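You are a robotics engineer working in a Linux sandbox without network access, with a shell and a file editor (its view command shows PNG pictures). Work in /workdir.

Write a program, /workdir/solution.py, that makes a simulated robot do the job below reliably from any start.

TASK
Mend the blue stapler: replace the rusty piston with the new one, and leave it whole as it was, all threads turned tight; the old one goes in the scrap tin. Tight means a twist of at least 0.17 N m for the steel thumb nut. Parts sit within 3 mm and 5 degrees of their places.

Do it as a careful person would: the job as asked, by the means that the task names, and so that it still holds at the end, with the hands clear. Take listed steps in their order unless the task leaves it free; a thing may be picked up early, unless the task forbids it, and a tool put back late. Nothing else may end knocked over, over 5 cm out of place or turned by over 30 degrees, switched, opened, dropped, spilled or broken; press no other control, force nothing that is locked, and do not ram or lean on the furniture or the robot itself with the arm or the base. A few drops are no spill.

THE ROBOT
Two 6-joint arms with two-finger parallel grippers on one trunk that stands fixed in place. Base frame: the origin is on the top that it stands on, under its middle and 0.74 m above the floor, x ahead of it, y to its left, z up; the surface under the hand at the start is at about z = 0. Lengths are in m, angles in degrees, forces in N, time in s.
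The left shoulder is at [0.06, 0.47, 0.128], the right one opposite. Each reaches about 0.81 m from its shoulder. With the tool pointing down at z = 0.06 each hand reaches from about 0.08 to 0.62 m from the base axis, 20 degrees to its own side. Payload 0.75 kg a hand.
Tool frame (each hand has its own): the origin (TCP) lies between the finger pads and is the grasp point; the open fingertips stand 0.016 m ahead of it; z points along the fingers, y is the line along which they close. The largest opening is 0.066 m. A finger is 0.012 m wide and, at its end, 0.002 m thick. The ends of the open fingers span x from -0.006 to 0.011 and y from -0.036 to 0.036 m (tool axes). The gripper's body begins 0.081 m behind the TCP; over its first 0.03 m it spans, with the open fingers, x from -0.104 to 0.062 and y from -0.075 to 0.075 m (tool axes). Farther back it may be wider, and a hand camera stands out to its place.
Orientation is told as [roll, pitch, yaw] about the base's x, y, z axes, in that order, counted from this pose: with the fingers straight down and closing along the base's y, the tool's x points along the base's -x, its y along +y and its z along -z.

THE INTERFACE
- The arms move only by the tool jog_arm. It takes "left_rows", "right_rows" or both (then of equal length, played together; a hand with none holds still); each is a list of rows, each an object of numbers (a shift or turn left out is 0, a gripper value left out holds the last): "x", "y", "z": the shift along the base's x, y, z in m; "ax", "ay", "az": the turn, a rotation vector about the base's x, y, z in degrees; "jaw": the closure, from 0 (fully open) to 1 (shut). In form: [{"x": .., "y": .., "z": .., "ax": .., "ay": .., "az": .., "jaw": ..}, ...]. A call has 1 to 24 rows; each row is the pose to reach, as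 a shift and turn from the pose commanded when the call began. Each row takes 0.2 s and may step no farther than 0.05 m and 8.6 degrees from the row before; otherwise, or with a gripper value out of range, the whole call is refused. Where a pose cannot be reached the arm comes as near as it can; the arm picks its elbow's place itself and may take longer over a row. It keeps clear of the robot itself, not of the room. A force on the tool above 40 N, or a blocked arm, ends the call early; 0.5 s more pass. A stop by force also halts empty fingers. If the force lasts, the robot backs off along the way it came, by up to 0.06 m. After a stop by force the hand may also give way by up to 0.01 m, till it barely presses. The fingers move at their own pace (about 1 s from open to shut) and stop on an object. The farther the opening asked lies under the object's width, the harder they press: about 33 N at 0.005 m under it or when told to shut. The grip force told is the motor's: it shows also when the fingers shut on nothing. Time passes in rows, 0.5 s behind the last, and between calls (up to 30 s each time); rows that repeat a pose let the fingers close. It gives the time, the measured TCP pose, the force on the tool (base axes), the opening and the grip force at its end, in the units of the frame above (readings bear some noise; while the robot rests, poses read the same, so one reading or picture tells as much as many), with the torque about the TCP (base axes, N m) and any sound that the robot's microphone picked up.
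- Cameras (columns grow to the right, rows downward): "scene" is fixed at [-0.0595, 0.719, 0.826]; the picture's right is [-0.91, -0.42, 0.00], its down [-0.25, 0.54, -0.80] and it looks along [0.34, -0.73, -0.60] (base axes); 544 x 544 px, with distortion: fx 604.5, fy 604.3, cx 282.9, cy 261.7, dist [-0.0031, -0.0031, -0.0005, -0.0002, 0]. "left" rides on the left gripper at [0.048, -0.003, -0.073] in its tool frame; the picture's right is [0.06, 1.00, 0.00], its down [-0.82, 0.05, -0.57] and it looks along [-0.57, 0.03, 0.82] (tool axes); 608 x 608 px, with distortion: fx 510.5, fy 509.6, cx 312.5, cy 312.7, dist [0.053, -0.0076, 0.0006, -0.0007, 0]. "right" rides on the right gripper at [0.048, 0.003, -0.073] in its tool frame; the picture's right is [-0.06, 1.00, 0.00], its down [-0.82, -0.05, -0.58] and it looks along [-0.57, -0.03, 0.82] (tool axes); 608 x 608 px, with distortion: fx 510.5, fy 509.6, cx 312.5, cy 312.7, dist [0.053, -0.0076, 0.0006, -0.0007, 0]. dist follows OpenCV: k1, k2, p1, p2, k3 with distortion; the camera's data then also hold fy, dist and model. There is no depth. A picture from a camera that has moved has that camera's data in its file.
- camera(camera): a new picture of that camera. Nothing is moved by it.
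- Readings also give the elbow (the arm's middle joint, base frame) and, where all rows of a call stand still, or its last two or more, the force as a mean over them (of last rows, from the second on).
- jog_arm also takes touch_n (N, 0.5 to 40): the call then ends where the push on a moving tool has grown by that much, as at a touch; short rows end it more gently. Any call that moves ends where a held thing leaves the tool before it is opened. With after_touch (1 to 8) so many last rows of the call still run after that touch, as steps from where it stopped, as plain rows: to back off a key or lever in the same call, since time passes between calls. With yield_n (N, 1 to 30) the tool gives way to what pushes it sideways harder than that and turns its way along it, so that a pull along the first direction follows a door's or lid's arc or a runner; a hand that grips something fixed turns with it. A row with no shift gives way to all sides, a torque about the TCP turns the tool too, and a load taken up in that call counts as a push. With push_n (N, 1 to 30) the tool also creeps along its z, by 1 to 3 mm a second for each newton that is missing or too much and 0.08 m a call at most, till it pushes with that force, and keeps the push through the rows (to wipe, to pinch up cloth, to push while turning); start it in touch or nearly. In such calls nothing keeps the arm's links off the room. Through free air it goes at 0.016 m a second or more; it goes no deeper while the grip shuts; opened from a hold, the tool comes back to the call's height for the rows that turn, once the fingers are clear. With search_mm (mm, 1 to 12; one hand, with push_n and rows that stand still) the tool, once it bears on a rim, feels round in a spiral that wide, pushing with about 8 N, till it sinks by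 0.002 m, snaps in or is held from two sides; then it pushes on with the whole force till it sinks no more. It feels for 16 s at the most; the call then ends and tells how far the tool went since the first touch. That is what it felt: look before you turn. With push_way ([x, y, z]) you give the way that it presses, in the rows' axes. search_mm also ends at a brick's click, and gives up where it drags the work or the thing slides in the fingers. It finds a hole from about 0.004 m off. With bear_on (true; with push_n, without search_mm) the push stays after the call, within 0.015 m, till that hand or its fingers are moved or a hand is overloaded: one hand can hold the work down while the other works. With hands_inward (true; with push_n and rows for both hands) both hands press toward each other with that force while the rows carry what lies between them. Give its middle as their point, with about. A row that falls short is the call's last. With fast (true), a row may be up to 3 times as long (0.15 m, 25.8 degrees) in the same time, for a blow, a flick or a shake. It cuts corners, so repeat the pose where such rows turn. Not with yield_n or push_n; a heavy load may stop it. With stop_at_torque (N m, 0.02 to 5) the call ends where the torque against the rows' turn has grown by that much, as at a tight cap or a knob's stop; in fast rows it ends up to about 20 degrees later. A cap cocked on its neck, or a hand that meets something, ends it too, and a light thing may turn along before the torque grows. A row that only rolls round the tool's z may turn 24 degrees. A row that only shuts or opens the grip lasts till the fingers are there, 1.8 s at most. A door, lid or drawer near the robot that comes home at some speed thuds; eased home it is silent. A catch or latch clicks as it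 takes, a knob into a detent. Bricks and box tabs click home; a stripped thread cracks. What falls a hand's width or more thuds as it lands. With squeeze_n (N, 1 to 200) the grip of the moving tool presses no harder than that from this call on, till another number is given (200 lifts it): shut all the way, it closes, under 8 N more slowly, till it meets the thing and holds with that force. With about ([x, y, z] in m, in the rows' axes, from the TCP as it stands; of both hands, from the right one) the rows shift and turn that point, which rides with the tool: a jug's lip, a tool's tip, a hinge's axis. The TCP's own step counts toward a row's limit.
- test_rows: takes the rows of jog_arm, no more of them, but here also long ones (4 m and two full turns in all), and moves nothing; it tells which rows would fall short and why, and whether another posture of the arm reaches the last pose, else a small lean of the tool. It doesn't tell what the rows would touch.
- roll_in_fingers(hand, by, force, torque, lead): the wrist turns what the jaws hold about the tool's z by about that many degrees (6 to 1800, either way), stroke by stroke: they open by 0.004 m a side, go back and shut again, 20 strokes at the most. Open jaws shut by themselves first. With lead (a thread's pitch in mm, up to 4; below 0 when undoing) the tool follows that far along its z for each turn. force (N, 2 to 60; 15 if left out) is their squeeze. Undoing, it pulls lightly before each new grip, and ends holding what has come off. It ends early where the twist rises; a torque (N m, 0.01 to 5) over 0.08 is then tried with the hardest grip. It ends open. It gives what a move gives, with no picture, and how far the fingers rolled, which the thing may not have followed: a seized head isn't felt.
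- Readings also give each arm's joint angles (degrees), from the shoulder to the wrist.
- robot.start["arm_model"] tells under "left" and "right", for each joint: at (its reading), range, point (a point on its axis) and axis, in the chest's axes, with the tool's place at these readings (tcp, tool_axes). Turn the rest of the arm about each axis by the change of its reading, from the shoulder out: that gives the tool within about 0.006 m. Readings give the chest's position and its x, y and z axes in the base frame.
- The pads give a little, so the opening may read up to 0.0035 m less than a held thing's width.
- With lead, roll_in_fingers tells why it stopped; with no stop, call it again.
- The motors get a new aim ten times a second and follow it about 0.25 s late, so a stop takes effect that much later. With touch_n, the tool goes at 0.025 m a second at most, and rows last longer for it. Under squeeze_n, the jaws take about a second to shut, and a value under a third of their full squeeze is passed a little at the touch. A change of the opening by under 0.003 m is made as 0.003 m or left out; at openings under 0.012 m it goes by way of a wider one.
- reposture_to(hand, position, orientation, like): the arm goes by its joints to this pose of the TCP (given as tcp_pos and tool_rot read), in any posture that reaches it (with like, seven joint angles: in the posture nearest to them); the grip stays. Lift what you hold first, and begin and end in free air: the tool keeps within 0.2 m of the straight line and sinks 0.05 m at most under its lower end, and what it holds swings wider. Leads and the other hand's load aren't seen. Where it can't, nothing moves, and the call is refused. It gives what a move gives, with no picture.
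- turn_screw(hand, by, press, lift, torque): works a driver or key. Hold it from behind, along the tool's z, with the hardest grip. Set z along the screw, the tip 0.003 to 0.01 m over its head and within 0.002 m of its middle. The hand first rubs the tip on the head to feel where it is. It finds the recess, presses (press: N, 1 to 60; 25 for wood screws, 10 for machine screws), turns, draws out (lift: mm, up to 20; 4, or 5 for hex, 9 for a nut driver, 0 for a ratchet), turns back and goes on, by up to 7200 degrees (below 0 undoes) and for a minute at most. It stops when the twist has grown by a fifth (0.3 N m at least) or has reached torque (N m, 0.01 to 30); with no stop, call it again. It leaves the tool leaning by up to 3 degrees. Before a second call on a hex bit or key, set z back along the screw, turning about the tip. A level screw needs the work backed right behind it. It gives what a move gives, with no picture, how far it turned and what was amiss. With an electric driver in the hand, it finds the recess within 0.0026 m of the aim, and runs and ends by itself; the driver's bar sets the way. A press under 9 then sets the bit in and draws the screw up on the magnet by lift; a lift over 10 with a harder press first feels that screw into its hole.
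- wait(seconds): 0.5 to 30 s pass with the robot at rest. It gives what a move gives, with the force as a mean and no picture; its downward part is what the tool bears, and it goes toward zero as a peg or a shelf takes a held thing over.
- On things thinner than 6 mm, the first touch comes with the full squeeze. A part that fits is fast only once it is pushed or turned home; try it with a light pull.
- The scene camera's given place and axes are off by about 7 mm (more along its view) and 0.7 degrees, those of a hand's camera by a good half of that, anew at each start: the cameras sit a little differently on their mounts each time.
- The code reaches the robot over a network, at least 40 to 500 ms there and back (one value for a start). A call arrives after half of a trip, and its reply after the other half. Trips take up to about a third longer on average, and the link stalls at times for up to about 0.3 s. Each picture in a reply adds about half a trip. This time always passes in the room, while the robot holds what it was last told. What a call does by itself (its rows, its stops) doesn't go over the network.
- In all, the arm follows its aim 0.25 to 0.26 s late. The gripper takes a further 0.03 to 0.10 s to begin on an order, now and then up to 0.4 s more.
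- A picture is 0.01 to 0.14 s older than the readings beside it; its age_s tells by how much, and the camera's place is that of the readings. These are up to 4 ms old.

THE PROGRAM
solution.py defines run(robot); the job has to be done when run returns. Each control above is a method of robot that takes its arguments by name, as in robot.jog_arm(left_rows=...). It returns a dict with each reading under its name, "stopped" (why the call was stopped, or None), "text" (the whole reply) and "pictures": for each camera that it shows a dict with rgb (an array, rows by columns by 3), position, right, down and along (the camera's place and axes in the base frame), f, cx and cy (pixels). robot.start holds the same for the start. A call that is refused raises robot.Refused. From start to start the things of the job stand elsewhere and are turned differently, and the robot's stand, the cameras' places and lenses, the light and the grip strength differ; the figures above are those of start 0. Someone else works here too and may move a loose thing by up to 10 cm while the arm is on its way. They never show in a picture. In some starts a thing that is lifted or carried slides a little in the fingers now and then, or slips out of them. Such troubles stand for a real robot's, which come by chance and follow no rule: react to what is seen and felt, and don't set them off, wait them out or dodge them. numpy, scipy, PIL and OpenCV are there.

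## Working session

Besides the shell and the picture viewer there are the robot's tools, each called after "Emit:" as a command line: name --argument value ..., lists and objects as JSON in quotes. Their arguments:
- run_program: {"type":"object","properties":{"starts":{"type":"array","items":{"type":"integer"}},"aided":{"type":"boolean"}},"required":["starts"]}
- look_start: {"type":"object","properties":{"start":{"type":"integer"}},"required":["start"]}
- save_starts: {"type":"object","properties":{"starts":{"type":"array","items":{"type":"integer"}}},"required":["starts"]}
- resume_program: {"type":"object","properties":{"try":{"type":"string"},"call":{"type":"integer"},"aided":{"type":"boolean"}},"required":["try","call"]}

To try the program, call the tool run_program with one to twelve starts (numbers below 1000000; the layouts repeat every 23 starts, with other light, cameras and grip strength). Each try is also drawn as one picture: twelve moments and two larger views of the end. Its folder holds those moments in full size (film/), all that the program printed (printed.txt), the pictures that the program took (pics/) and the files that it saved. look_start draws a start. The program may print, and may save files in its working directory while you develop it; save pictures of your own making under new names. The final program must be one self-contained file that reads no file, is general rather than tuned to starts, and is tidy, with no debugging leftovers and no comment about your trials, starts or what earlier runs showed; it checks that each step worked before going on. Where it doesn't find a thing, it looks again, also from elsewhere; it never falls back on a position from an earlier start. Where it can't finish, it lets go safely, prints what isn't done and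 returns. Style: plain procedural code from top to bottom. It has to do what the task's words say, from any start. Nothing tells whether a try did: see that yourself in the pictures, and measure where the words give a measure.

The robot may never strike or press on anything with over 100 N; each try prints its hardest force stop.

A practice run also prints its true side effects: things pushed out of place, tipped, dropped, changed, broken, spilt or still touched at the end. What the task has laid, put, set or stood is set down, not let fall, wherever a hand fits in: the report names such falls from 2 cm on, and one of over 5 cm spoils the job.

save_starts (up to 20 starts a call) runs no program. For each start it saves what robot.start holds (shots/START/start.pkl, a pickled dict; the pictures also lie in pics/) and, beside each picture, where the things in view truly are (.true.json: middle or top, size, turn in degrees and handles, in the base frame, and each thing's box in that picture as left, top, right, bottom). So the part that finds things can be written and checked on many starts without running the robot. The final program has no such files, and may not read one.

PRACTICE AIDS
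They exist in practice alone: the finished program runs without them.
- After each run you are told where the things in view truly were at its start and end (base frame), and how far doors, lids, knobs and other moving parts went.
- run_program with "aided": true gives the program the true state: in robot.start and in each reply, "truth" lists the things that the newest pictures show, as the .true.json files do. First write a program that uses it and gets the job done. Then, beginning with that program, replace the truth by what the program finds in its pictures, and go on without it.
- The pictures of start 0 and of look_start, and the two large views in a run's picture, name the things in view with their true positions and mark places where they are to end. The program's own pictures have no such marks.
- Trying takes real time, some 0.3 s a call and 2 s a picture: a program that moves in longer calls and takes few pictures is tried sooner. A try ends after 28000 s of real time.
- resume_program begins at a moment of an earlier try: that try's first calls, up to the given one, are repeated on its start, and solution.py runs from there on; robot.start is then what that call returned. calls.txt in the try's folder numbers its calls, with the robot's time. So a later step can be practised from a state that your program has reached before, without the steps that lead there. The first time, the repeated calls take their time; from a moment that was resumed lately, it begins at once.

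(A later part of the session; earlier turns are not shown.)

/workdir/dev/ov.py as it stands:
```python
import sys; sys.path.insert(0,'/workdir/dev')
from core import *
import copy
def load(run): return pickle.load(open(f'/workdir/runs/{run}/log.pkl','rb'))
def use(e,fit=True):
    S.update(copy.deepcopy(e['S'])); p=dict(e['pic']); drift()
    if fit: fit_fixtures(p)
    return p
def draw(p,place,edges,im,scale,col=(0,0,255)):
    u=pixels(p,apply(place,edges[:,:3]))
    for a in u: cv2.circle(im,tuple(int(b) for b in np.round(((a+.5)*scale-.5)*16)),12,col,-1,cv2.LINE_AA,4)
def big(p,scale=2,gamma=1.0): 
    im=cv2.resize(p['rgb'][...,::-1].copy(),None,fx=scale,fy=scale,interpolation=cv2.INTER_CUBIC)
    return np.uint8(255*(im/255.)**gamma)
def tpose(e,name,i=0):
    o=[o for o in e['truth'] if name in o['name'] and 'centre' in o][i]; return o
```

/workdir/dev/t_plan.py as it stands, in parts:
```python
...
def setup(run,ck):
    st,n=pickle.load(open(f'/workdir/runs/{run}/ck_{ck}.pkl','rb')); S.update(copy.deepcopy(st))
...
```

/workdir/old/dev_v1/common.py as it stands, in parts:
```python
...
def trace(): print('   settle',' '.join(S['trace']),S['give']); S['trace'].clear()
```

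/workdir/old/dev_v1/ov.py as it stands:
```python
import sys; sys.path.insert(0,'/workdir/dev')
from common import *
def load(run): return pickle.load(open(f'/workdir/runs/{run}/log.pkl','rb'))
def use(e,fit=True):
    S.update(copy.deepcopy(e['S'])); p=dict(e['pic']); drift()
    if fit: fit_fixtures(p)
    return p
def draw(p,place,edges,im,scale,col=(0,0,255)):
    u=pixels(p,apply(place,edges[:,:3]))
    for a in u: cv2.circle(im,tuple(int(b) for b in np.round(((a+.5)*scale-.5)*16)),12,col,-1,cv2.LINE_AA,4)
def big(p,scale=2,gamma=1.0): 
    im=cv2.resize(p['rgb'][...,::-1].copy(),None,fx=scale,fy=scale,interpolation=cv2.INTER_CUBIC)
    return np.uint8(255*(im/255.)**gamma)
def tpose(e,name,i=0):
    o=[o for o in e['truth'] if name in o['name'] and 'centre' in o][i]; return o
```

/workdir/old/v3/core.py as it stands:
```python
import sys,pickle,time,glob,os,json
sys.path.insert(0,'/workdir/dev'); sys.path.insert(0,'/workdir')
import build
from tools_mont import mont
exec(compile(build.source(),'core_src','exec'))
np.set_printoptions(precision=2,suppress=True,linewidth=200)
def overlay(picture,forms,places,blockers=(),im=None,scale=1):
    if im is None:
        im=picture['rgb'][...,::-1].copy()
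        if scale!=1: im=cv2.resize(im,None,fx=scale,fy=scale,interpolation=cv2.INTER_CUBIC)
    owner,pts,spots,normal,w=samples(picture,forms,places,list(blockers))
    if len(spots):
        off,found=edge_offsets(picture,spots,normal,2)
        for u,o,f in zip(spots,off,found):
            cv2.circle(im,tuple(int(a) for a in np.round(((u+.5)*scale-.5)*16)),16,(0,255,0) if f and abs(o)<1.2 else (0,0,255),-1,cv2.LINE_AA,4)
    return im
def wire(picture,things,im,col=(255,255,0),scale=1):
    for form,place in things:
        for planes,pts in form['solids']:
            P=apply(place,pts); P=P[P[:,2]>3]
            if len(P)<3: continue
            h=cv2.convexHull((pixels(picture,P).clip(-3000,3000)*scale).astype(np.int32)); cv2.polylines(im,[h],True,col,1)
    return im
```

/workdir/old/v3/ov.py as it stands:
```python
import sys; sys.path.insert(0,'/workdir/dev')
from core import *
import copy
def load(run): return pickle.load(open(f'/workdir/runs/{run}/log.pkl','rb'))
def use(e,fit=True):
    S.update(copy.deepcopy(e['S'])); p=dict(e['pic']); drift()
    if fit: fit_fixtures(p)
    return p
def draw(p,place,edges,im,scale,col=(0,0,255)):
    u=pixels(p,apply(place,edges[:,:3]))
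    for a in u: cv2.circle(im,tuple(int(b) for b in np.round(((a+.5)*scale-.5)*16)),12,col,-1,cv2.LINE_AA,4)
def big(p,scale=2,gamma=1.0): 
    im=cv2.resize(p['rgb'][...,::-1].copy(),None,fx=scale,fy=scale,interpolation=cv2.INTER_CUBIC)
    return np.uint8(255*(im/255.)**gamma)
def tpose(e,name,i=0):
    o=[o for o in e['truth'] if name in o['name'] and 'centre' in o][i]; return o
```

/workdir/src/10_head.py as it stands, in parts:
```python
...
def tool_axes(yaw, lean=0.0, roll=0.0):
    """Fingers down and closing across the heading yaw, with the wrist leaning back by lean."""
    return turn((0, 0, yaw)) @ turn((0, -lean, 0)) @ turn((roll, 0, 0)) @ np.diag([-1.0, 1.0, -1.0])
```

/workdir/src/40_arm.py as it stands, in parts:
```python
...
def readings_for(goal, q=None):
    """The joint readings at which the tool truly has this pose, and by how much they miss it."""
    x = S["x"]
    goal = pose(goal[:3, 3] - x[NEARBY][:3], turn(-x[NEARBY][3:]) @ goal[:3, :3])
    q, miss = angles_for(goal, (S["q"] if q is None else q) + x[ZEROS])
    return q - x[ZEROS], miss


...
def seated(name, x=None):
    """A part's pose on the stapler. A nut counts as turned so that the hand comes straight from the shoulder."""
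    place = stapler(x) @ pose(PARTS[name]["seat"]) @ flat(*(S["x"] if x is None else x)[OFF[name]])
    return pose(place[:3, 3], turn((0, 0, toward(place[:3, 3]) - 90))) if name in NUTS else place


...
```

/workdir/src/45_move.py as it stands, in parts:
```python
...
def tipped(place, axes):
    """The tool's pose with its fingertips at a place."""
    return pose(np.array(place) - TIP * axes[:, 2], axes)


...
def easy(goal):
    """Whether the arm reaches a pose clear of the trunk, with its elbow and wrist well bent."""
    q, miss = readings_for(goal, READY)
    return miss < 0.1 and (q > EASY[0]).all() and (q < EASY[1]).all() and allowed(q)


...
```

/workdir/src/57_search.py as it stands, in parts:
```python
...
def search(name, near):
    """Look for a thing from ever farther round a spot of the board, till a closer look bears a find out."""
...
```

Emit:
run_program --starts '[212,213,214,215,216,217,218,219,220,221,222,223]' --aided true

```text
start 212: the program ran to its end; ended at 947 s after 620 calls; force stops 0; side effects: none; picture: runs/038_start212/film.png
truly, at the start (base frame, m): new piston middle [0.36, -0.289, 0.062], turned -90.0 degrees; stapler head cover middle [0.32, -0.03, 0.169], turned -90.0 degrees; steel thumb nut middle [0.32, 0.004, 0.188], turned -90.0 degrees; steel thumb nut middle [0.32, -0.064, 0.188], turned -90.0 degrees; scrap tin top [0.225, -0.315, 0.016], turned -90.0 degrees; scrap tin middle [0.225, -0.315, 0.025], turned -90.0 degrees; clamped air stapler middle [0.32, -0.099, 0.103], turned -90.0 degrees; seat foam middle [0.48, 0.6, 0.032]; service board middle [0.3, -0.08, 0.031], turned -90.0 degrees; bare seat pad middle [0.48, 0.6, 0.008], turned -94.0 degrees; staple strip middle [0.548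, -0.342, 0.009], turned -85.0 degrees; staple strip middle [0.553, -0.368, 0.009], turned -88.0 degrees; staple box middle [0.549, -0.368, 0.014], turned -87.0 degrees; stapler leaflet middle [0.588, -0.083, 0.133], turned -93.0 degrees; staple strip middle [0.558, -0.394, 0.009], turned -84.0 degrees
truly, at the end (base frame, m): stapler head cover middle [0.32, -0.03, 0.169], turned -90.0 degrees; steel thumb nut middle [0.319, 0.004, 0.188], turned 42.0 degrees; steel thumb nut middle [0.319, -0.064, 0.188], turned -20.0 degrees; rusty piston middle [0.225, -0.304, 0.034], turned 56.0 degrees; scrap tin top [0.225, -0.315, 0.016], turned -90.0 degrees; clamped air stapler middle [0.32, -0.099, 0.103], turned -90.0 degrees; scrap tin middle [0.225, -0.315, 0.025], turned -90.0 degrees; seat foam middle [0.48, 0.6, 0.032]; service board middle [0.3, -0.08, 0.031], turned -90.0 degrees; bare seat pad middle [0.48, 0.6, 0.008], turned -94.0 degrees; staple strip middle [0.548, -0.342, 0.009], turned -85.0 degrees; staple strip middle [0.553, -0.368, 0.009], turned -88.0 degrees; staple box middle [0.549, -0.368, 0.014], turned -87.0 degrees; stapler leaflet middle [0.588, -0.083, 0.133], turned -93.0 degrees; staple strip middle [0.558, -0.394, 0.009], turned -84.0 degrees
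#334 Mishap: the cover slipped out of the fingers.
#620 The stapler is mended.

start 213: the program ran to its end; ended at 810 s after 553 calls; force stops 0; side effects: none; picture: runs/038_start213/film.png
truly, at the start (base frame, m): new piston middle [0.36, -0.289, 0.062], turned -90.0 degrees; stapler head cover middle [0.32, -0.03, 0.169], turned -90.0 degrees; steel thumb nut middle [0.32, 0.004, 0.188], turned -90.0 degrees; steel thumb nut middle [0.32, -0.064, 0.188], turned -90.0 degrees; scrap tin top [0.225, -0.315, 0.016], turned -90.0 degrees; scrap tin middle [0.225, -0.315, 0.025], turned -90.0 degrees; clamped air stapler middle [0.32, -0.099, 0.103], turned -90.0 degrees; seat foam middle [0.48, 0.6, 0.032]; service board middle [0.3, -0.08, 0.031], turned -90.0 degrees; bare seat pad middle [0.48, 0.6, 0.008], turned -94.0 degrees; staple strip middle [0.545, -0.358, 0.009], turned -95.0 degrees; staple box middle [0.542, -0.384, 0.014], turned -97.0 degrees; staple strip middle [0.546, -0.384, 0.009], turned -98.0 degrees; staple strip middle [0.546, -0.41, 0.009], turned -94.0 degrees; staple strip middle [0.519, -0.465, 0.005], turned -88.0 degrees
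truly, at the end (base frame, m): stapler head cover middle [0.321, -0.03, 0.169], turned -90.0 degrees; steel thumb nut middle [0.32, 0.003, 0.188], turned 71.0 degrees; steel thumb nut middle [0.32, -0.065, 0.188], turned 38.0 degrees; rusty piston middle [0.227, -0.306, 0.034], turned 134.0 degrees; scrap tin top [0.225, -0.315, 0.016], turned -90.0 degrees; scrap tin middle [0.225, -0.315, 0.025], turned -90.0 degrees; clamped air stapler middle [0.32, -0.1, 0.103], turned -90.0 degrees; seat foam middle [0.48, 0.6, 0.032]; bare seat pad middle [0.48, 0.6, 0.008], turned -94.0 degrees; service board middle [0.3, -0.08, 0.031], turned -90.0 degrees; staple strip middle [0.545, -0.358, 0.009], turned -95.0 degrees; staple box middle [0.542, -0.384, 0.014], turned -97.0 degrees; staple strip middle [0.546, -0.384, 0.009], turned -98.0 degrees
#553 The stapler is mended.

start 214: the program ran to its end; ended at 833 s after 538 calls; force stops 0; side effects: none; picture: runs/038_start214/film.png
truly, at the start (base frame, m): new piston middle [0.36, -0.289, 0.062], turned -90.0 degrees; stapler head cover middle [0.32, -0.03, 0.169], turned -90.0 degrees; steel thumb nut middle [0.32, 0.004, 0.188], turned -90.0 degrees; steel thumb nut middle [0.32, -0.064, 0.188], turned -90.0 degrees; scrap tin top [0.225, -0.315, 0.016], turned -90.0 degrees; scrap tin middle [0.225, -0.315, 0.025], turned -90.0 degrees; clamped air stapler middle [0.32, -0.099, 0.103], turned -90.0 degrees; seat foam middle [0.48, 0.6, 0.032]; service board middle [0.3, -0.08, 0.031], turned -90.0 degrees; bare seat pad middle [0.48, 0.6, 0.008], turned -94.0 degrees; pliers middle [0.504, 0.313, 0.008], turned 2.0 degrees; staple strip middle [0.567, -0.347, 0.009], turned -78.0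 degrees; staple strip middle [0.527, -0.459, 0.005], turned -92.0 degrees; staple strip middle [0.575, -0.372, 0.009], turned -81.0 degrees; staple box middle [0.571, -0.373, 0.014], turned -80.0 degrees; stapler leaflet middle [0.591, -0.079, 0.133], turned -86.0 degrees
truly, at the end (base frame, m): stapler head cover middle [0.321, -0.03, 0.169], turned -90.0 degrees; steel thumb nut middle [0.32, 0.004, 0.188], turned 62.0 degrees; steel thumb nut middle [0.32, -0.064, 0.188], turned 42.0 degrees; rusty piston middle [0.226, -0.303, 0.034], turned 65.0 degrees; scrap tin top [0.225, -0.315, 0.016], turned -90.0 degrees; scrap tin middle [0.225, -0.315, 0.025], turned -90.0 degrees; clamped air stapler middle [0.32, -0.099, 0.103], turned -90.0 degrees; seat foam middle [0.48, 0.6, 0.032]; service board middle [0.3, -0.08, 0.031], turned -90.0 degrees; bare seat pad middle [0.48, 0.6, 0.008], turned -94.0 degrees; pliers middle [0.504, 0.313, 0.008], turned 2.0 degrees; staple strip middle [0.567, -0.347, 0.009], turned -78.0 degrees
#538 The stapler is mended.

start 215: the program ran to its end; ended at 882 s after 586 calls; force stops 0; side effects: none; picture: runs/038_start215/film.png
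truly, at the start (base frame, m): new piston middle [0.36, -0.289, 0.062], turned -90.0 degrees; stapler head cover middle [0.32, -0.03, 0.169], turned -90.0 degrees; steel thumb nut middle [0.32, 0.004, 0.188], turned -90.0 degrees; steel thumb nut middle [0.32, -0.064, 0.188], turned -90.0 degrees; scrap tin top [0.225, -0.315, 0.016], turned -90.0 degrees; clamped air stapler middle [0.32, -0.099, 0.103], turned -90.0 degrees; scrap tin middle [0.225, -0.315, 0.025], turned -90.0 degrees; service board middle [0.3, -0.08, 0.031], turned -90.0 degrees; seat foam middle [0.48, 0.6, 0.032]; bare seat pad middle [0.48, 0.6, 0.008], turned -94.0 degrees; stapler leaflet middle [0.576, -0.095, 0.133], turned -86.0 degrees
truly, at the end (base frame, m): stapler head cover middle [0.32, -0.031, 0.169], turned -89.0 degrees; steel thumb nut middle [0.319, 0.004, 0.188], turned -53.0 degrees; steel thumb nut middle [0.32, -0.064, 0.188], turned 30.0 degrees; rusty piston middle [0.226, -0.303, 0.034], turned 55.0 degrees; scrap tin top [0.225, -0.315, 0.016], turned -90.0 degrees; clamped air stapler middle [0.32, -0.099, 0.103], turned -90.0 degrees; scrap tin middle [0.225, -0.315, 0.025], turned -90.0 degrees; service board middle [0.3, -0.08, 0.031], turned -90.0 degrees; seat foam middle [0.48, 0.6, 0.032]; bare seat pad middle [0.48, 0.6, 0.008], turned -94.0 degrees; stapler leaflet middle [0.576, -0.095, 0.133], turned -86.0 degrees
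#586 The stapler is mended.

start 216: the program ran to its end; ended at 907 s after 576 calls; force stops 0; side effects: none; picture: runs/038_start216/film.png
truly, at the start (base frame, m): new piston middle [0.36, -0.289, 0.062], turned -90.0 degrees; stapler head cover middle [0.32, -0.03, 0.169], turned -90.0 degrees; steel thumb nut middle [0.32, 0.004, 0.188], turned -90.0 degrees; steel thumb nut middle [0.32, -0.064, 0.188], turned -90.0 degrees; scrap tin top [0.225, -0.315, 0.016], turned -90.0 degrees; clamped air stapler middle [0.32, -0.099, 0.103], turned -90.0 degrees; scrap tin middle [0.225, -0.315, 0.025], turned -90.0 degrees; service board middle [0.3, -0.08, 0.031], turned -90.0 degrees; seat foam middle [0.48, 0.6, 0.032]; bare seat pad middle [0.48, 0.6, 0.008], turned -94.0 degrees; stapler leaflet middle [0.586, -0.12, 0.133], turned -90.0 degrees
truly, at the end (base frame, m): stapler head cover middle [0.32, -0.031, 0.169], turned -90.0 degrees; steel thumb nut middle [0.319, 0.003, 0.188], turned 46.0 degrees; steel thumb nut middle [0.319, -0.065, 0.188], turned 43.0 degrees; rusty piston middle [0.225, -0.306, 0.034], turned 115.0 degrees; scrap tin top [0.225, -0.315, 0.016], turned -90.0 degrees; clamped air stapler middle [0.319, -0.1, 0.103], turned -90.0 degrees; scrap tin middle [0.225, -0.315, 0.025], turned -90.0 degrees; service board middle [0.3, -0.08, 0.031], turned -90.0 degrees; seat foam middle [0.48, 0.6, 0.032]; bare seat pad middle [0.48, 0.6, 0.008], turned -94.0 degrees; stapler leaflet middle [0.586, -0.12, 0.133], turned -90.0 degrees
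#437 Mishap: the fingers slipped off the far nut.
#576 The stapler is mended.

start 217: the program ran to its end; ended at 608 s after 438 calls; force stops 0; side effects: none; picture: runs/038_start217/film.png
truly, at the start (base frame, m): new piston middle [0.36, -0.289, 0.062], turned -90.0 degrees; stapler head cover middle [0.32, -0.03, 0.169], turned -90.0 degrees; steel thumb nut middle [0.32, 0.004, 0.188], turned -90.0 degrees; steel thumb nut middle [0.32, -0.064, 0.188], turned -90.0 degrees; scrap tin top [0.225, -0.315, 0.016], turned -90.0 degrees; scrap tin middle [0.225, -0.315, 0.025], turned -90.0 degrees; clamped air stapler middle [0.32, -0.099, 0.103], turned -90.0 degrees; seat foam middle [0.48, 0.6, 0.032]; service board middle [0.3, -0.08, 0.031], turned -90.0 degrees; bare seat pad middle [0.48, 0.6, 0.008], turned -94.0 degrees; staple strip middle [0.507, -0.46, 0.005], turned -82.0 degrees; stapler leaflet middle [0.614, -0.105, 0.133], turned -84.0 degrees
truly, at the end (base frame, m): stapler head cover middle [0.32, -0.029, 0.169], turned -90.0 degrees; steel thumb nut middle [0.517, 0.269, 0.007], turned 10.0 degrees; steel thumb nut middle [0.199, -0.15, 0.019], turned 90.0 degrees; rusty piston middle [0.225, -0.304, 0.034], turned 47.0 degrees; scrap tin top [0.225, -0.315, 0.016], turned -90.0 degrees; clamped air stapler middle [0.319, -0.099, 0.103], turned -90.0 degrees; service board middle [0.3, -0.08, 0.031], turned -90.0 degrees; stapler leaflet middle [0.614, -0.105, 0.133], turned -84.0 degrees; tape measure middle [0.518, 0.209, 0.033], turned -93.0 degrees; scrap tin middle [0.225, -0.315, 0.025], turned -90.0 degrees; seat foam middle [0.48, 0.6, 0.032]; bare seat pad middle [0.48, 0.6, 0.008], turned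 -94.0 degrees; pliers middle [0.567, 0.31, 0.008], turned 9.0 degrees
#415 Mishap: the fingers missed the far nut.
#417 Mishap: a place is out of reach.
#418 Mishap: a place is out of reach.
#419 Mishap: a place is out of reach.
#420 Mishap: a place is out of reach.
#421 Mishap: a place is out of reach.
#422 Mishap: a place is out of reach.
#423 Mishap: a place is out of reach.
#424 Mishap: a place is out of reach.
#426 Mishap: a place is out of reach.
#428 Mishap: a place is out of reach.
#430 Mishap: a place is out of reach.
#432 Mishap: a place is out of reach.
#434 Mishap: a place is out of reach.
#436 Mishap: a place is out of reach.
#438 Mishap: a place is out of reach.
#438 Not done: screw the far nut tight; screw the near nut tight; take the hand away.

start 218: the program ran to its end; ended at 833 s after 596 calls; force stops 0; side effects: none; picture: runs/038_start218/film.png
truly, at the start (base frame, m): new piston middle [0.36, -0.289, 0.062], turned -90.0 degrees; stapler head cover middle [0.32, -0.03, 0.169], turned -90.0 degrees; steel thumb nut middle [0.32, 0.004, 0.188], turned -90.0 degrees; steel thumb nut middle [0.32, -0.064, 0.188], turned -90.0 degrees; scrap tin top [0.225, -0.315, 0.016], turned -90.0 degrees; scrap tin middle [0.225, -0.315, 0.025], turned -90.0 degrees; clamped air stapler middle [0.32, -0.099, 0.103], turned -90.0 degrees; seat foam middle [0.48, 0.6, 0.032]; service board middle [0.3, -0.08, 0.031], turned -90.0 degrees; bare seat pad middle [0.48, 0.6, 0.008], turned -94.0 degrees
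truly, at the end (base frame, m): stapler head cover middle [0.32, -0.031, 0.169], turned -90.0 degrees; steel thumb nut middle [0.319, 0.003, 0.188], turned 37.0 degrees; steel thumb nut middle [0.319, -0.065, 0.188], turned -13.0 degrees; rusty piston middle [0.225, -0.306, 0.034], turned 120.0 degrees; scrap tin top [0.225, -0.315, 0.016], turned -90.0 degrees; scrap tin middle [0.225, -0.315, 0.025], turned -90.0 degrees; clamped air stapler middle [0.319, -0.1, 0.103], turned -90.0 degrees; seat foam middle [0.48, 0.6, 0.032]; service board middle [0.3, -0.08, 0.031], turned -90.0 degrees; bare seat pad middle [0.48, 0.6, 0.008], turned -94.0 degrees
#196 Mishap: the cover slipped out of the fingers.
#596 The stapler is mended.

start 219: the program ran to its end; ended at 978 s after 629 calls; force stops 0; side effects: none; picture: runs/038_start219/film.png
truly, at the start (base frame, m): new piston middle [0.36, -0.289, 0.062], turned -90.0 degrees; stapler head cover middle [0.32, -0.03, 0.169], turned -90.0 degrees; steel thumb nut middle [0.32, 0.004, 0.188], turned -90.0 degrees; steel thumb nut middle [0.32, -0.064, 0.188], turned -90.0 degrees; scrap tin top [0.225, -0.315, 0.016], turned -90.0 degrees; clamped air stapler middle [0.32, -0.099, 0.103], turned -90.0 degrees; scrap tin middle [0.225, -0.315, 0.025], turned -90.0 degrees; service board middle [0.3, -0.08, 0.031], turned -90.0 degrees; seat foam middle [0.48, 0.6, 0.032]; bare seat pad middle [0.48, 0.6, 0.008], turned -94.0 degrees; stapler leaflet middle [0.586, -0.095, 0.133], turned -95.0 degrees
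truly, at the end (base frame, m): stapler head cover middle [0.32, -0.03, 0.169], turned -90.0 degrees; steel thumb nut middle [0.319, 0.003, 0.188], turned 86.0 degrees; steel thumb nut middle [0.32, -0.065, 0.188], turned 6.0 degrees; rusty piston middle [0.225, -0.303, 0.034], turned 59.0 degrees; scrap tin top [0.225, -0.315, 0.016], turned -90.0 degrees; clamped air stapler middle [0.32, -0.1, 0.103], turned -90.0 degrees; scrap tin middle [0.225, -0.315, 0.025], turned -90.0 degrees; service board middle [0.3, -0.08, 0.031], turned -90.0 degrees; seat foam middle [0.48, 0.6, 0.032]; bare seat pad middle [0.48, 0.6, 0.008], turned -94.0 degrees; stapler leaflet middle [0.586, -0.095, 0.133], turned -95.0 degrees
#327 Mishap: the valve is not where it was.
#629 The stapler is mended.

start 220: the program ran to its end; ended at 820 s after 567 calls; force stops 0; side effects: none; picture: runs/038_start220/film.png
truly, at the start (base frame, m): new piston middle [0.41, -0.289, 0.062], turned -90.0 degrees; stapler head cover middle [0.37, -0.03, 0.169], turned -90.0 degrees; steel thumb nut middle [0.37, 0.004, 0.188], turned -90.0 degrees; steel thumb nut middle [0.37, -0.064, 0.188], turned -90.0 degrees; scrap tin top [0.275, -0.315, 0.016], turned -90.0 degrees; scrap tin middle [0.275, -0.315, 0.025], turned -90.0 degrees; clamped air stapler middle [0.37, -0.099, 0.103], turned -90.0 degrees; service board middle [0.35, -0.08, 0.031], turned -90.0 degrees; seat foam middle [0.53, 0.6, 0.032]; bare seat pad middle [0.53, 0.6, 0.008], turned -94.0 degrees
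truly, at the end (base frame, m): stapler head cover middle [0.369, -0.031, 0.169], turned -90.0 degrees; steel thumb nut middle [0.369, 0.003, 0.188], turned 96.0 degrees; steel thumb nut middle [0.369, -0.065, 0.188], turned 41.0 degrees; rusty piston middle [0.274, -0.307, 0.034], turned 59.0 degrees; scrap tin top [0.275, -0.315, 0.016], turned -90.0 degrees; scrap tin middle [0.275, -0.315, 0.025], turned -90.0 degrees; clamped air stapler middle [0.369, -0.1, 0.103], turned -90.0 degrees; service board middle [0.35, -0.08, 0.031], turned -90.0 degrees; seat foam middle [0.53, 0.6, 0.032]; bare seat pad middle [0.53, 0.6, 0.008], turned -94.0 degrees
#567 The stapler is mended.

start 221: the program ran to its end; ended at 980 s after 600 calls; force stops 0; side effects: none; picture: runs/038_start221/film.png
truly, at the start (base frame, m): new piston middle [0.36, -0.289, 0.062], turned -90.0 degrees; stapler head cover middle [0.32, -0.03, 0.169], turned -90.0 degrees; steel thumb nut middle [0.32, 0.004, 0.188], turned -90.0 degrees; steel thumb nut middle [0.32, -0.064, 0.188], turned -90.0 degrees; scrap tin top [0.225, -0.315, 0.016], turned -90.0 degrees; clamped air stapler middle [0.32, -0.099, 0.103], turned -90.0 degrees; scrap tin middle [0.225, -0.315, 0.025], turned -90.0 degrees; seat foam middle [0.48, 0.6, 0.032]; bare seat pad middle [0.48, 0.6, 0.008], turned -94.0 degrees; service board middle [0.3, -0.08, 0.031], turned -90.0 degrees; staple strip middle [0.58, -0.338, 0.009], turned -88.0 degrees; staple box middle [0.58, -0.364, 0.014], turned -90.0 degrees; staple strip middle [0.584, -0.364, 0.009], turned -91.0 degrees
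truly, at the end (base frame, m): stapler head cover middle [0.319, -0.03, 0.169], turned -90.0 degrees; steel thumb nut middle [0.318, 0.004, 0.188], turned 46.0 degrees; steel thumb nut middle [0.319, -0.064, 0.188], turned 50.0 degrees; rusty piston middle [0.223, -0.303, 0.034], turned 56.0 degrees; scrap tin top [0.225, -0.315, 0.016], turned -90.0 degrees; clamped air stapler middle [0.319, -0.099, 0.103], turned -90.0 degrees; scrap tin middle [0.225, -0.315, 0.025], turned -90.0 degrees; seat foam middle [0.48, 0.6, 0.032]; bare seat pad middle [0.48, 0.6, 0.008], turned -94.0 degrees; service board middle [0.3, -0.08, 0.031], turned -90.0 degrees; staple strip middle [0.58, -0.338, 0.009], turned -88.0 degrees; staple box middle [0.58, -0.364, 0.014], turned -90.0 degrees; staple strip middle [0.584, -0.364, 0.009], turned -91.0 degrees; stapler leaflet middle [0.619, -0.08, 0.133], turned -83.0 degrees; staple strip middle [0.588, -0.39, 0.009], turned -87.0 degrees
#481 Mishap: the near nut slipped out of the fingers.
#600 The stapler is mended.

start 222: the program ran to its end; ended at 794 s after 547 calls; force stops 0; side effects: none; picture: runs/038_start222/film.png
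truly, at the start (base frame, m): new piston middle [0.36, -0.289, 0.062], turned -90.0 degrees; stapler head cover middle [0.32, -0.03, 0.169], turned -90.0 degrees; steel thumb nut middle [0.32, 0.004, 0.188], turned -90.0 degrees; steel thumb nut middle [0.32, -0.064, 0.188], turned -90.0 degrees; scrap tin top [0.225, -0.315, 0.016], turned -90.0 degrees; clamped air stapler middle [0.32, -0.099, 0.103], turned -90.0 degrees; scrap tin middle [0.225, -0.315, 0.025], turned -90.0 degrees; seat foam middle [0.48, 0.6, 0.032]; service board middle [0.3, -0.08, 0.031], turned -90.0 degrees; bare seat pad middle [0.48, 0.6, 0.008], turned -94.0 degrees; stapler leaflet middle [0.603, -0.077, 0.133], turned -94.0 degrees
truly, at the end (base frame, m): stapler head cover middle [0.319, -0.031, 0.169], turned -90.0 degrees; steel thumb nut middle [0.319, 0.004, 0.188], turned 50.0 degrees; steel thumb nut middle [0.319, -0.064, 0.188], turned 44.0 degrees; rusty piston middle [0.226, -0.304, 0.034], turned 119.0 degrees; scrap tin top [0.225, -0.315, 0.016], turned -90.0 degrees; clamped air stapler middle [0.32, -0.099, 0.103], turned -90.0 degrees; scrap tin middle [0.225, -0.315, 0.025], turned -90.0 degrees; seat foam middle [0.48, 0.6, 0.032]; service board middle [0.3, -0.08, 0.031], turned -90.0 degrees; bare seat pad middle [0.48, 0.6, 0.008], turned -94.0 degrees; stapler leaflet middle [0.603, -0.077, 0.133], turned -94.0 degrees
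#547 The stapler is mended.

start 223: the program ran to its end; ended at 809 s after 565 calls; force stops 0; side effects: none; picture: runs/038_start223/film.png
truly, at the start (base frame, m): new piston middle [0.36, -0.289, 0.062], turned -90.0 degrees; stapler head cover middle [0.32, -0.03, 0.169], turned -90.0 degrees; steel thumb nut middle [0.32, 0.004, 0.188], turned -90.0 degrees; steel thumb nut middle [0.32, -0.064, 0.188], turned -90.0 degrees; scrap tin top [0.225, -0.315, 0.016], turned -90.0 degrees; scrap tin middle [0.225, -0.315, 0.025], turned -90.0 degrees; clamped air stapler middle [0.32, -0.099, 0.103], turned -90.0 degrees; seat foam middle [0.48, 0.6, 0.032]; bare seat pad middle [0.48, 0.6, 0.008], turned -94.0 degrees; service board middle [0.3, -0.08, 0.031], turned -90.0 degrees
truly, at the end (base frame, m): stapler head cover middle [0.32, -0.031, 0.169], turned -90.0 degrees; steel thumb nut middle [0.319, 0.003, 0.188], turned 54.0 degrees; steel thumb nut middle [0.319, -0.065, 0.188], turned 5.0 degrees; rusty piston middle [0.224, -0.304, 0.034], turned 56.0 degrees; scrap tin top [0.225, -0.315, 0.016], turned -90.0 degrees; scrap tin middle [0.225, -0.315, 0.025], turned -90.0 degrees; seat foam middle [0.48, 0.6, 0.032]; clamped air stapler middle [0.319, -0.1, 0.103], turned -90.0 degrees; bare seat pad middle [0.48, 0.6, 0.008], turned -94.0 degrees; service board middle [0.3, -0.08, 0.031], turned -90.0 degrees
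#565 The stapler is mended.
```

```bash
cd /workdir/runs; awk -F'[# ]' '($2>=350 && $2<=420) || /^   ! (3[5-9]|4[01])/' 038_start217/trace.txt | grep -v "CHECKPOINT\|moved" | cut -c1-175 | head -70; python3 - <<'E'
import pickle,numpy as np
for e in pickle.load(open('/workdir/runs/038_start217/log.pkl','rb')):
    if 380<=e['n']<=430: print(e['n'],[(o['name'][-5:],np.round(1000*np.array(o['centre'])).astype(int).tolist(),o.get('tilt')) for o in e['truth'] if 'centre' in o and ('nut' in o['name'] or 'cover' in o['name']) and o['centre'][1]>-0.1])
for c in pickle.load(open('/workdir/runs/038_start217/calls.pkl','rb')):
    if 402<=c['n']<=418: print(c['n'],c['name'],{k:v for k,v in c['kw'].items() if k in('squeeze_n','stop_at_torque')},c['r'].get('right_tcp_pos'),c['r'].get('right_joint angles'),c['r'].get('right_width'),c['r'].get('right_force'),(c['r'].get('stopped') or '')[:60])
E
```

```text
#355 t512    settled in 6 err [-0.4 -0.4  0.5] give [-0.  -2.3 -0.5  0.1 -0.1  0. ]
#355 t512    > sink 
#359 t518    < sink  True foot [  0.7   0.7 157.8] tilt [-0.4 -0.5] yaw 0.1 w 51.5 F [2.5, 3.6, -0.7]
#359 t518    > release cover
#361 t520    < release cover  tips [  0.4   1.7 200.6] lean [1.  1.8] w 65.7 F [-2.8, -7.2, -3.0]
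#363 t521    fit board:1.00/65 stapl:0.87/24 cover:0.99/91 OK play [-0.8 -0.1  0.1] proud -0.1 -0.4 0.3
#363 t521    in_seat cover True tips [  0.6   2.  200.8] lean [0.9 1.9] w 65.7 F [-4.3, -6.6, -4.2]
#363 t521   < put_in cover  tips [  0.6   2.  200.8] lean [0.9 1.9] w 65.7 F [-4.3, -6.6, -4.2]
#363 t521  > achieve put_on far nut
#363 t521   > set_in_order far nut
#363 t521   < set_in_order far nut  tips [  0.6   2.  200.8] lean [0.9 1.9] w 65.7 F [-4.3, -6.6, -4.2]
#363 t521   > come_to far nut 
#368 t528    fit board:1.00/24 stapl:1.00/11 OK play [-0.9 -0.1  0.1] proud -0.1 -0.4 0.3
#368 t528    still far nut True [ 0.1  0.2 -0.  -0.  -0.   0. ] 1.00/47 board [-118.9  -67.7   11.9] tilt 0 axis 130 base-mid [200. -97.  19.]
#371 t531    fit board:1.00/12 stapl:1.00/3 FAILED play [-0.9 -0.1  0.1] proud -0.1 -0.4 0.3
#371 t531    still far nut True [ 0.3 -0.5 -0.1 -0.  -0.   0. ] 1.00/58 board [-118.6  -68.3   11.9] tilt 0 axis 139 base-mid [201. -98.  19.]
#376 t536    settled in 5 err [-0.1  0.2  0.2] give [ 0.  -1.1 -0.4  0.1 -0.   0. ]
#376 t536   < come_to far nut   tips [-117.9  -66.3   16.7] lean [0.1 5. ] w 34.0 F [1.3, 2.3, 0.1]
#376 t536   > lift far nut
#377 t538    shut far nut 20  tips [-117.8  -66.5   16.6] lean [0.1 5. ] w 23.8 F [-1.6, -0.8, 0.2]
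#380 t541    fit board:1.00/7 stapl:0.83/6 FAILED play [-0.9 -0.1  0.1] proud -0.1 -0.4 0.3
#380 t541    held far nut [-0.4 -0.  -0.3 -0.1 -0.1  0. ] 1.00/58 foot [-117.5  -66.5   32.7] tilt [ 0. -0.] yaw -0.4 w 23.8 F [0.9, 1.7, -2.3]
#380 t541   < lift far nut  foot [-117.5  -66.5   32.7] tilt [ 0. -0.] yaw -0.4 w 23.8 F [0.9, 1.7, -2.3]
#380 t541   > put_in far nut
#385 t547    fit board:0.97/36 stapl:0.95/9 cover:1.00/52 OK play [-1.  -0.2  0.1] proud -0.1 -0.4 0.3
#385 t547    held far nut [ 0.1 -0.  -0.2 -0.  -0.2  0. ] 1.00/58 foot [ -1.5  35.2 209.3] tilt [-1.2 -2. ] yaw -28.8 w 23.8 F [1.4, 1.7, 1.9]
#388 t550    fit board:1.00/35 stapl:0.80/5 cover:0.98/48 OK play [-1.  -0.2  0.1] proud -0.1 -0.4 0.3
#388 t550    held far nut [-0. -0. -0.  0. -0. -0.] 1.00/58 foot [ -1.9  34.5 198.6] tilt [0.  0.1] yaw -28.8 w 23.8 F [-4.4, -7.6, -4.6]
#392 t554    settled in 4 err [-0.1  0.7 -1. ] give [-0.2 -1.7 -0.2  0.1 -0.2 -0.1]
#392 t554    > sink 
#393 t556    < sink  True foot [  0.5  34.9 186.4] tilt [-0.4 -0.6] yaw -28.8 w 23.8 F [5.2, 10.9, 5.7]
#393 t556    > release far nut
#395 t558    < release far nut  tips [ -0.3  35.  215.7] lean [3.4 6.2] w 33.7 F [-2.9, -4.6, -3.3]
#397 t559    fit board:1.00/40 stapl:1.00/1 cover:0.94/50 farn:1.00/52 OK play [-1.  -0.2  0.1] proud -0.1 -0.4 0.4 6.2
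#397 t559    in_seat far nut True tips [ -0.1  35.1 216. ] lean [3.4 6.3] w 33.7 F [-2.4, -4.9, -3.4]
#397 t559   < put_in far nut  tips [ -0.1  35.1 216. ] lean [3.4 6.3] w 33.7 F [-2.4, -4.9, -3.4]
#397 t559   > screw_on far nut
#397 t559    > come_to far nut 
#400 t561     fit board:1.00/40 stapl:0.75/4 cover:0.98/52 farn:1.00/54 OK play [-1.  -0.2  0.1] proud -0.2 -0.4 0.4 6.2
#403 t564     fit board:1.00/38 stapl:0.80/5 cover:0.96/48 farn:1.00/58 OK play [-1.  -0.3  0.1] proud -0.2 -0.4 0.4 6.2
#403 t564     settled in 0 err [-0.3 -0.2  1.1] give [-0.2 -1.7 -0.2  0.1 -0.2 -0.1]
#403 t564    < come_to far nut   tips [ -0.4  33.8 192.8] lean [2.2 4.1] w 33.7 F [-0.5, -1.4, 0.0]
#406 t568    fit board:1.00/86 stapl:0.89/47 cover:0.97/72 farn:0.95/61 OK play [-0.4 -0.1  0.4] proud -0.2 -0.4 0.2 6.3
#406 t568    settled in 0 err [ 0.9  0.8 -0.5] give [-0.2 -1.7 -0.2  0.1 -0.2 -0.1]
#407 t570    shut far nut 17  tips [  0.8  34.8 188.8] lean [1.8 4. ] w 23.8 F [-2.6, -3.1, -2.3]
#408 t575    roll 330 q6 164.5 lead 0.53 twist -0.01 tips [  2.8  33.7 193.3] lean [2.  4.2] w 23.8 F [-2.3, -3.9, -1.6]
   ! 410 jog_arm 579.9 ['heard: thud']
#412 t581    fit board:1.00/85 stapl:0.84/45 cover:1.00/68 farn:0.29/61 OK play [-0.2 -0.1  0.4] proud -0.2 -0.4 0.2 5.2
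#414 t584    settled in 2 err [ 0.8 -1.1 -1.2] give [-0.1 -1.5 -0.3  0.1 -0.1 -0. ]
   ! 415 jog_arm 586.3 ['stopped in row 2 (right hand): the held thing left the tool; the commanded pose is now the measured one']
#415 t586   Mishap: the fingers missed the far nut.
#415 t586   > let_go 
#417 t588   < let_go   tips [ -0.9  34.5 188.2] lean [1.8 3.7] w 24.1 F [-2.7, -3.5, -0.4]
#417 t588   > set_in_order far nut
#417 t588   < set_in_order far nut  tips [ -0.9  34.5 188.2] lean [1.8 3.7] w 24.1 F [-2.7, -3.5, -0.4]
#417 t588   > screw_on far nut
#417 t588    > come_to far nut 
#417 t588   Mishap: a place is out of reach.
#417 t588   > let_go 
#418 t590   < let_go   tips [ -0.5  33.8 186.5] lean [1.9 3.3] w 36.0 F [0.6, 3.2, 2.8]
#418 t590   > set_in_order far nut
#418 t590   < set_in_order far nut  tips [ -0.5  33.8 186.5] lean [1.9 3.3] w 36.0 F [0.6, 3.2, 2.8]
#418 t590   > screw_on far nut
#418 t590    > come_to far nut 
#418 t590   Mishap: a place is out of reach.
#418 t590   > let_go 
#419 t591   < let_go   tips [ -0.4  34.1 184. ] lean [1.9 3.2] w 47.9 F [2.2, 3.3, 2.4]
#419 t591   > set_in_order far nut
#419 t591   < set_in_order far nut  tips [ -0.4  34.1 184. ] lean [1.9 3.2] w 47.9 F [2.2, 3.3, 2.4]
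#419 t591   > screw_on far nut
380 [('cover', [320, -30, 169], 0), ('b nut', [202, -97, 40], 0)]
385 [('cover', [320, -30, 169], 0), ('b nut', [317, 5, 216], 2)]
388 [('cover', [320, -30, 169], 0), ('b nut', [317, 4, 205], 1)]
397 [('cover', [320, -29, 169], 0), ('b nut', [319, 4, 194], 0)]
400 [('cover', [320, -29, 169], 0), ('b nut', [319, 4, 194], 0)]
403 [('cover', [320, -29, 169], 0), ('b nut', [319, 4, 194], 0)]
406 [('cover', [320, -29, 169], 0), ('b nut', [319, 4, 194], 0)]
412 [('cover', [320, -29, 169], 0), ('b nut', [517, 269, 7], 0)]
402 wait {} [0.3175, 0.0034, 0.2074] [61.7, 39.0, 0.0, 34.9, -0.7, 101.6, 3.4] 0.0337 [-0.5, -1.4, 0.0] 
403 camera {} None None None None 
404 jog_arm {} [0.3189, 0.0044, 0.2061] [61.6, 39.6, 0.0, 34.2, -0.7, 101.9, -164.4] 0.0337 [0.4, -0.4, 0.9] 
405 wait {} [0.3191, 0.0047, 0.2059] [61.6, 39.6, 0.0, 34.2, -0.7, 101.8, -164.9] 0.0337 [0.4, 0.4, 1.3] 
406 camera {} None None None None 
407 jog_arm {'squeeze_n': 17} [0.3191, 0.0049, 0.2034] [61.6, 39.6, 0.0, 34.6, -0.6, 101.4, -164.9] 0.0238 [-2.6, -3.1, -2.3] 
408 jog_arm {'stop_at_torque': 0.15} [0.321, 0.0037, 0.2079] [61.4, 39.6, 0.0, 33.8, -0.7, 102.0, 164.4] 0.0238 [-2.3, -3.9, -1.6] 
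409 jog_arm {} [0.3206, 0.004, 0.2082] [61.4, 39.6, 0.0, 33.7, -0.7, 102.0, 165.1] 0.0337 [-3.0, -7.6, -3.8] 
410 jog_arm {} [0.3206, 0.0042, 0.2028] [61.4, 39.6, 0.0, 34.8, -0.6, 101.3, -164.6] 0.0337 [3.2, 5.1, 2.8] 
411 wait {} [0.3206, 0.0042, 0.2027] [61.4, 39.6, 0.0, 34.8, -0.6, 101.3, -165.0] 0.0337 [1.1, 2.1, 0.7] 
412 camera {} None None None None 
413 jog_arm {} [0.3186, 0.0022, 0.2039] [61.7, 39.1, 0.0, 35.4, -1.0, 101.4, -165.1] 0.0337 [4.6, 9.5, 3.4] 
414 jog_arm {} [0.3188, 0.0028, 0.2043] [61.7, 39.1, 0.0, 35.4, -1.1, 101.3, -165.1] 0.0337 [-1.5, -3.8, -2.5] 
415 jog_arm {'squeeze_n': 17} [0.318, 0.0037, 0.2085] [61.8, 39.0, 0.0, 34.8, -1.0, 101.6, -165.0] 0.0 [2.3, 3.7, 2.2] stopped in row 2 (right hand): the held thing left the tool;
416 reposture_to {} [0.3182, 0.0038, 0.2075] [61.8, 39.1, 0.0, 34.8, -1.0, 101.5, -165.0] 0.0 [-0.6, -1.3, 6.9] 
417 jog_arm {} [0.3173, 0.0045, 0.2029] [61.9, 39.6, 0.0, 34.8, -0.9, 101.7, -165.0] 0.0241 [-2.7, -3.5, -0.4] 
418 jog_arm {} [0.3177, 0.0039, 0.2013] [61.9, 39.6, 0.0, 35.1, -1.1, 101.6, -165.0] 0.036 [0.6, 3.2, 2.8] 
```

```bash
cd /workdir/runs; awk -F'[# ]' '($2>=425 && $2<=450) || /^   ! 4[234]/' 038_start216/trace.txt | grep -v "CHECKPOINT\|moved" | cut -c1-175 | head -24
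```

```text
#425 t666    settled in 5 err [-0.6 -0.9  1.7] give [-0.  -0.8 -0.9  0.1  0.4 -0.1]
#426 t668    shut far nut 17  tips [ -0.6  33.7 189. ] lean [2.5 4.6] w 23.8 F [-0.4, -0.3, 4.1]
#427 t673    roll 330 q6 164.7 lead 0.51 twist -0.01 tips [  0.   34.3 187.3] lean [2.6 4.6] w 24.0 F [-2.5, -2.8, 2.0]
#431 t679    fit board:1.00/84 stapl:0.91/46 cover:0.99/68 farn:0.95/60 OK play [ 0.2 -1.2  0.2] proud -0.1 -0.5 0.1 1.0
#433 t682    settled in 2 err [-0.5 -1.1 -1.3] give [-0.  -1.3 -0.8  0.1  0.2  0. ]
#434 t684    shut far nut 17  tips [ -0.5  34.  183.1] lean [2.1 3.8] w 23.8 F [4.0, 8.1, 4.7]
   ! 435 jog_arm 689.9 ['stopped in row 22 (right hand): the torque grew by the amount asked; the commanded pose is now the measured one']
#435 t690    roll 330 q6 109.9 lead 0.00 twist 0.01 tips [-11.1  43.9 182.6] lean [1.3 4.9] w 16.7 F [-0.3, 5.6, 3.0]
#437 t693   Mishap: the fingers slipped off the far nut.
#437 t693   > let_go 
#438 t694   < let_go   tips [-10.5  44.1 201.2] lean [1.3 5.2] w 24.0 F [0.8, 2.7, 0.9]
#438 t694   > set_in_order far nut
#438 t694   < set_in_order far nut  tips [-10.5  44.1 201.2] lean [1.3 5.2] w 24.0 F [0.8, 2.7, 0.9]
#438 t694   > screw_on far nut
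#438 t694    > come_to far nut 
#440 t697     roll -105 q6 5.4 lead -0.75 twist 0.01 tips [-10.5  43.6 229.3] lean [3.  8.5] w 24.0 F [-0.3, 0.4, -1.7]
#444 t701     fit board:0.98/41 stapl:1.00/3 cover:0.97/55 farn:1.00/48 OK play [ 0.  -1.2  0.3] proud -0.1 -0.5 0.1 -0.0
#447 t704     fit board:0.95/37 stapl:1.00/5 cover:0.93/42 farn:1.00/56 OK play [ 0.  -1.2  0.3] proud -0.1 -0.5 0.1 0.1
```

```bash
cd /workdir/dev; cat > t_v.py <<'E'
from t_plan import *
for run in '026_start101','026_start105':
    setup(run,'s3'); print(S['x'][PLACE].round(), S['limits'].T.round().tolist())
    for name in NUTS:
      for elbow in 28,22,16:
        EASY[0][2]=elbow; out=[]
        for z in 199,190,187,183:
            top=seated(name); top[2,3]=z
            for lean in np.arange(0,30,.5):
                g=tipped(4.5*UP,tool_axes(90,lean))
                if easy(top@g): break
            out.append('%d: %.1f %s'%(z,lean,readings_for(top@g,READY)[0][[1,2,4]].round()))
        print(name,elbow,*out,sep=' | ')
E
python3 t_v.py; cat > t_str.py <<'E'
import re,glob,sys,numpy as np
rows=[]
for pat in sys.argv[1:]:
  for d in sorted(glob.glob('/workdir/runs/%s_*'%pat)):
    proud=None
    for l in open(d+'/trace.txt'):
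        if ' fit ' in l and 'proud' in l: proud=[float(x) for x in l.split('proud')[1].split()]
        m=re.search(r'shut (\w+) nut (17|200) +tips \[(.*?)\] lean \[(.*?)\]',l)
        if m: nm=m.group(1); a=np.array(m.group(3).split(),float); lean=np.hypot(*map(float,m.group(4).split())); p=max(proud[3:] or [0])
        m=re.search(r'roll (-?330) .*tips \[(.*?)\]',l)
        if m:
            b=np.array(m.group(2).split(),float); rows.append((d[-3:],l.split()[0],nm,int(m.group(1)),p,lean,np.hypot(*(b-a)[:2]),b[2]-a[2],a[2]-185.5-p))
for nm in 'near','far':
  for way in 330,-330:
    for tag,f in ('free',lambda p:p>(5.7 if way>0 else 5)),('mid',lambda p:1<p<=5):
      r=np.array([x[5:] for x in rows if x[2]==nm and x[3]==way and f(x[4])])
      print(nm,way,tag,len(r),'side pct',np.percentile(r[:,1],[50,90,100]).round(1),'dz',np.percentile(r[:,2],[0,10,50,90,100]).round(1))
for x in rows:
    if x[6]>3.5 or x[7]>4: print(*['%.1f'%v if isinstance(v,float) else v for v in x])
E
python3 t_str.py 031 034 037 038
```

```text
[327. -35.  -0.] [[-175.0, -104.0, 2.0, -175.0, -105.0, -175.0], [175.0, 70.0, 178.0, 175.0, 126.0, 175.0]]
near nut | 28 | 199: 0.0 [ 26.  55. 100.] | 190: 0.0 [25. 57. 98.] | 187: 0.0 [25. 58. 97.] | 183: 0.0 [25. 59. 97.]
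near nut | 22 | 199: 0.0 [ 26.  55. 100.] | 190: 0.0 [25. 57. 98.] | 187: 0.0 [25. 58. 97.] | 183: 0.0 [25. 59. 97.]
near nut | 16 | 199: 0.0 [ 26.  55. 100.] | 190: 0.0 [25. 57. 98.] | 187: 0.0 [25. 58. 97.] | 183: 0.0 [25. 59. 97.]
far nut | 28 | 199: 4.5 [ 40.  30. 106.] | 190: 3.0 [ 42.  29. 107.] | 187: 2.5 [ 42.  28. 108.] | 183: 2.0 [ 43.  28. 108.]
far nut | 22 | 199: 3.5 [ 43.  25. 109.] | 190: 2.0 [ 44.  24. 111.] | 187: 1.5 [ 45.  23. 111.] | 183: 1.0 [ 45.  23. 111.]
far nut | 16 | 199: 2.5 [ 47.  17. 114.] | 190: 1.5 [ 46.  20. 113.] | 187: 1.0 [ 47.  19. 113.] | 183: 0.5 [ 47.  20. 113.]
[365. -26.   1.] [[-175.0, -104.0, 2.0, -175.0, -105.0, -175.0], [175.0, 70.0, 178.0, 175.0, 126.0, 175.0]]
near nut | 28 | 199: 0.0 [ 36.  39. 105.] | 190: 0.0 [ 35.  42. 103.] | 187: 0.0 [ 34.  43. 102.] | 183: 0.0 [ 34.  44. 101.]
near nut | 22 | 199: 0.0 [ 36.  39. 105.] | 190: 0.0 [ 35.  42. 103.] | 187: 0.0 [ 34.  43. 102.] | 183: 0.0 [ 34.  44. 101.]
near nut | 16 | 199: 0.0 [ 36.  39. 105.] | 190: 0.0 [ 35.  42. 103.] | 187: 0.0 [ 34.  43. 102.] | 183: 0.0 [ 34.  44. 101.]
far nut | 28 | 199: 11.5 [41. 29. 98.] | 190: 10.0 [43. 28. 99.] | 187: 10.0 [42. 30. 98.] | 183: 9.5 [42. 30. 98.]
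far nut | 22 | 199: 10.5 [ 44.  24. 101.] | 190: 9.0 [ 46.  22. 103.] | 187: 9.0 [ 45.  25. 101.] | 183: 8.5 [ 45.  25. 101.]
far nut | 16 | 199: 10.0 [ 45.  21. 103.] | 190: 8.5 [ 48.  18. 105.] | 187: 8.0 [ 49.  17. 106.] | 183: 7.5 [ 49.  17. 106.]
near 330 free 30 side pct [0.4 0.8 0.9] dz [-1.7 -1.  -0.8 -0.5 -0.3]
near 330 mid 117 side pct [0.3 0.6 5.9] dz [-1.3 -1.  -0.8 -0.6 -0.3]
near -330 free 44 side pct [0.4 0.8 1. ] dz [-0.3  0.1  0.6  1.3  2.6]
near -330 mid 121 side pct [0.3 0.7 1. ] dz [0.3 0.5 0.7 1.  1.2]
far 330 free 32 side pct [0.7 1.4 9.8] dz [-4.  -1.9 -1.  -0.1  4.9]
far 330 mid 129 side pct [0.4 1.  2.7] dz [-3.3 -1.8 -0.5  0.1  1.2]
far -330 free 44 side pct [ 0.7  1.3 15.8] dz [-1.8 -0.6  0.8  3.2  5.8]
far -330 mid 133 side pct [0.5 1.2 2.9] dz [-1.3 -0.4  0.5  1.7  3.1]
113 #602 near 330 1.5 0.2 5.9 -0.3 -1.3
114 #162 far -330 5.9 4.4 0.7 5.1 -1.0
114 #453 far 330 0.8 3.8 6.4 0.2 -1.7
120 #151 far -330 5.9 3.7 0.7 5.8 -1.1
200 #453 far 330 0.5 6.1 5.1 -1.5 1.4
201 #398 far 330 6.1 11.9 9.8 4.9 5.8
203 #577 near 330 0.8 0.6 5.3 -0.4 -1.7
204 #579 near 330 0.8 0.3 4.1 -0.5 0.5
206 #191 far -330 6.3 4.6 15.8 1.3 0.8
216 #435 far 330 1.0 4.3 14.5 -0.5 -3.4
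217 #408 far 330 6.3 4.4 2.3 4.5 -3.0
```

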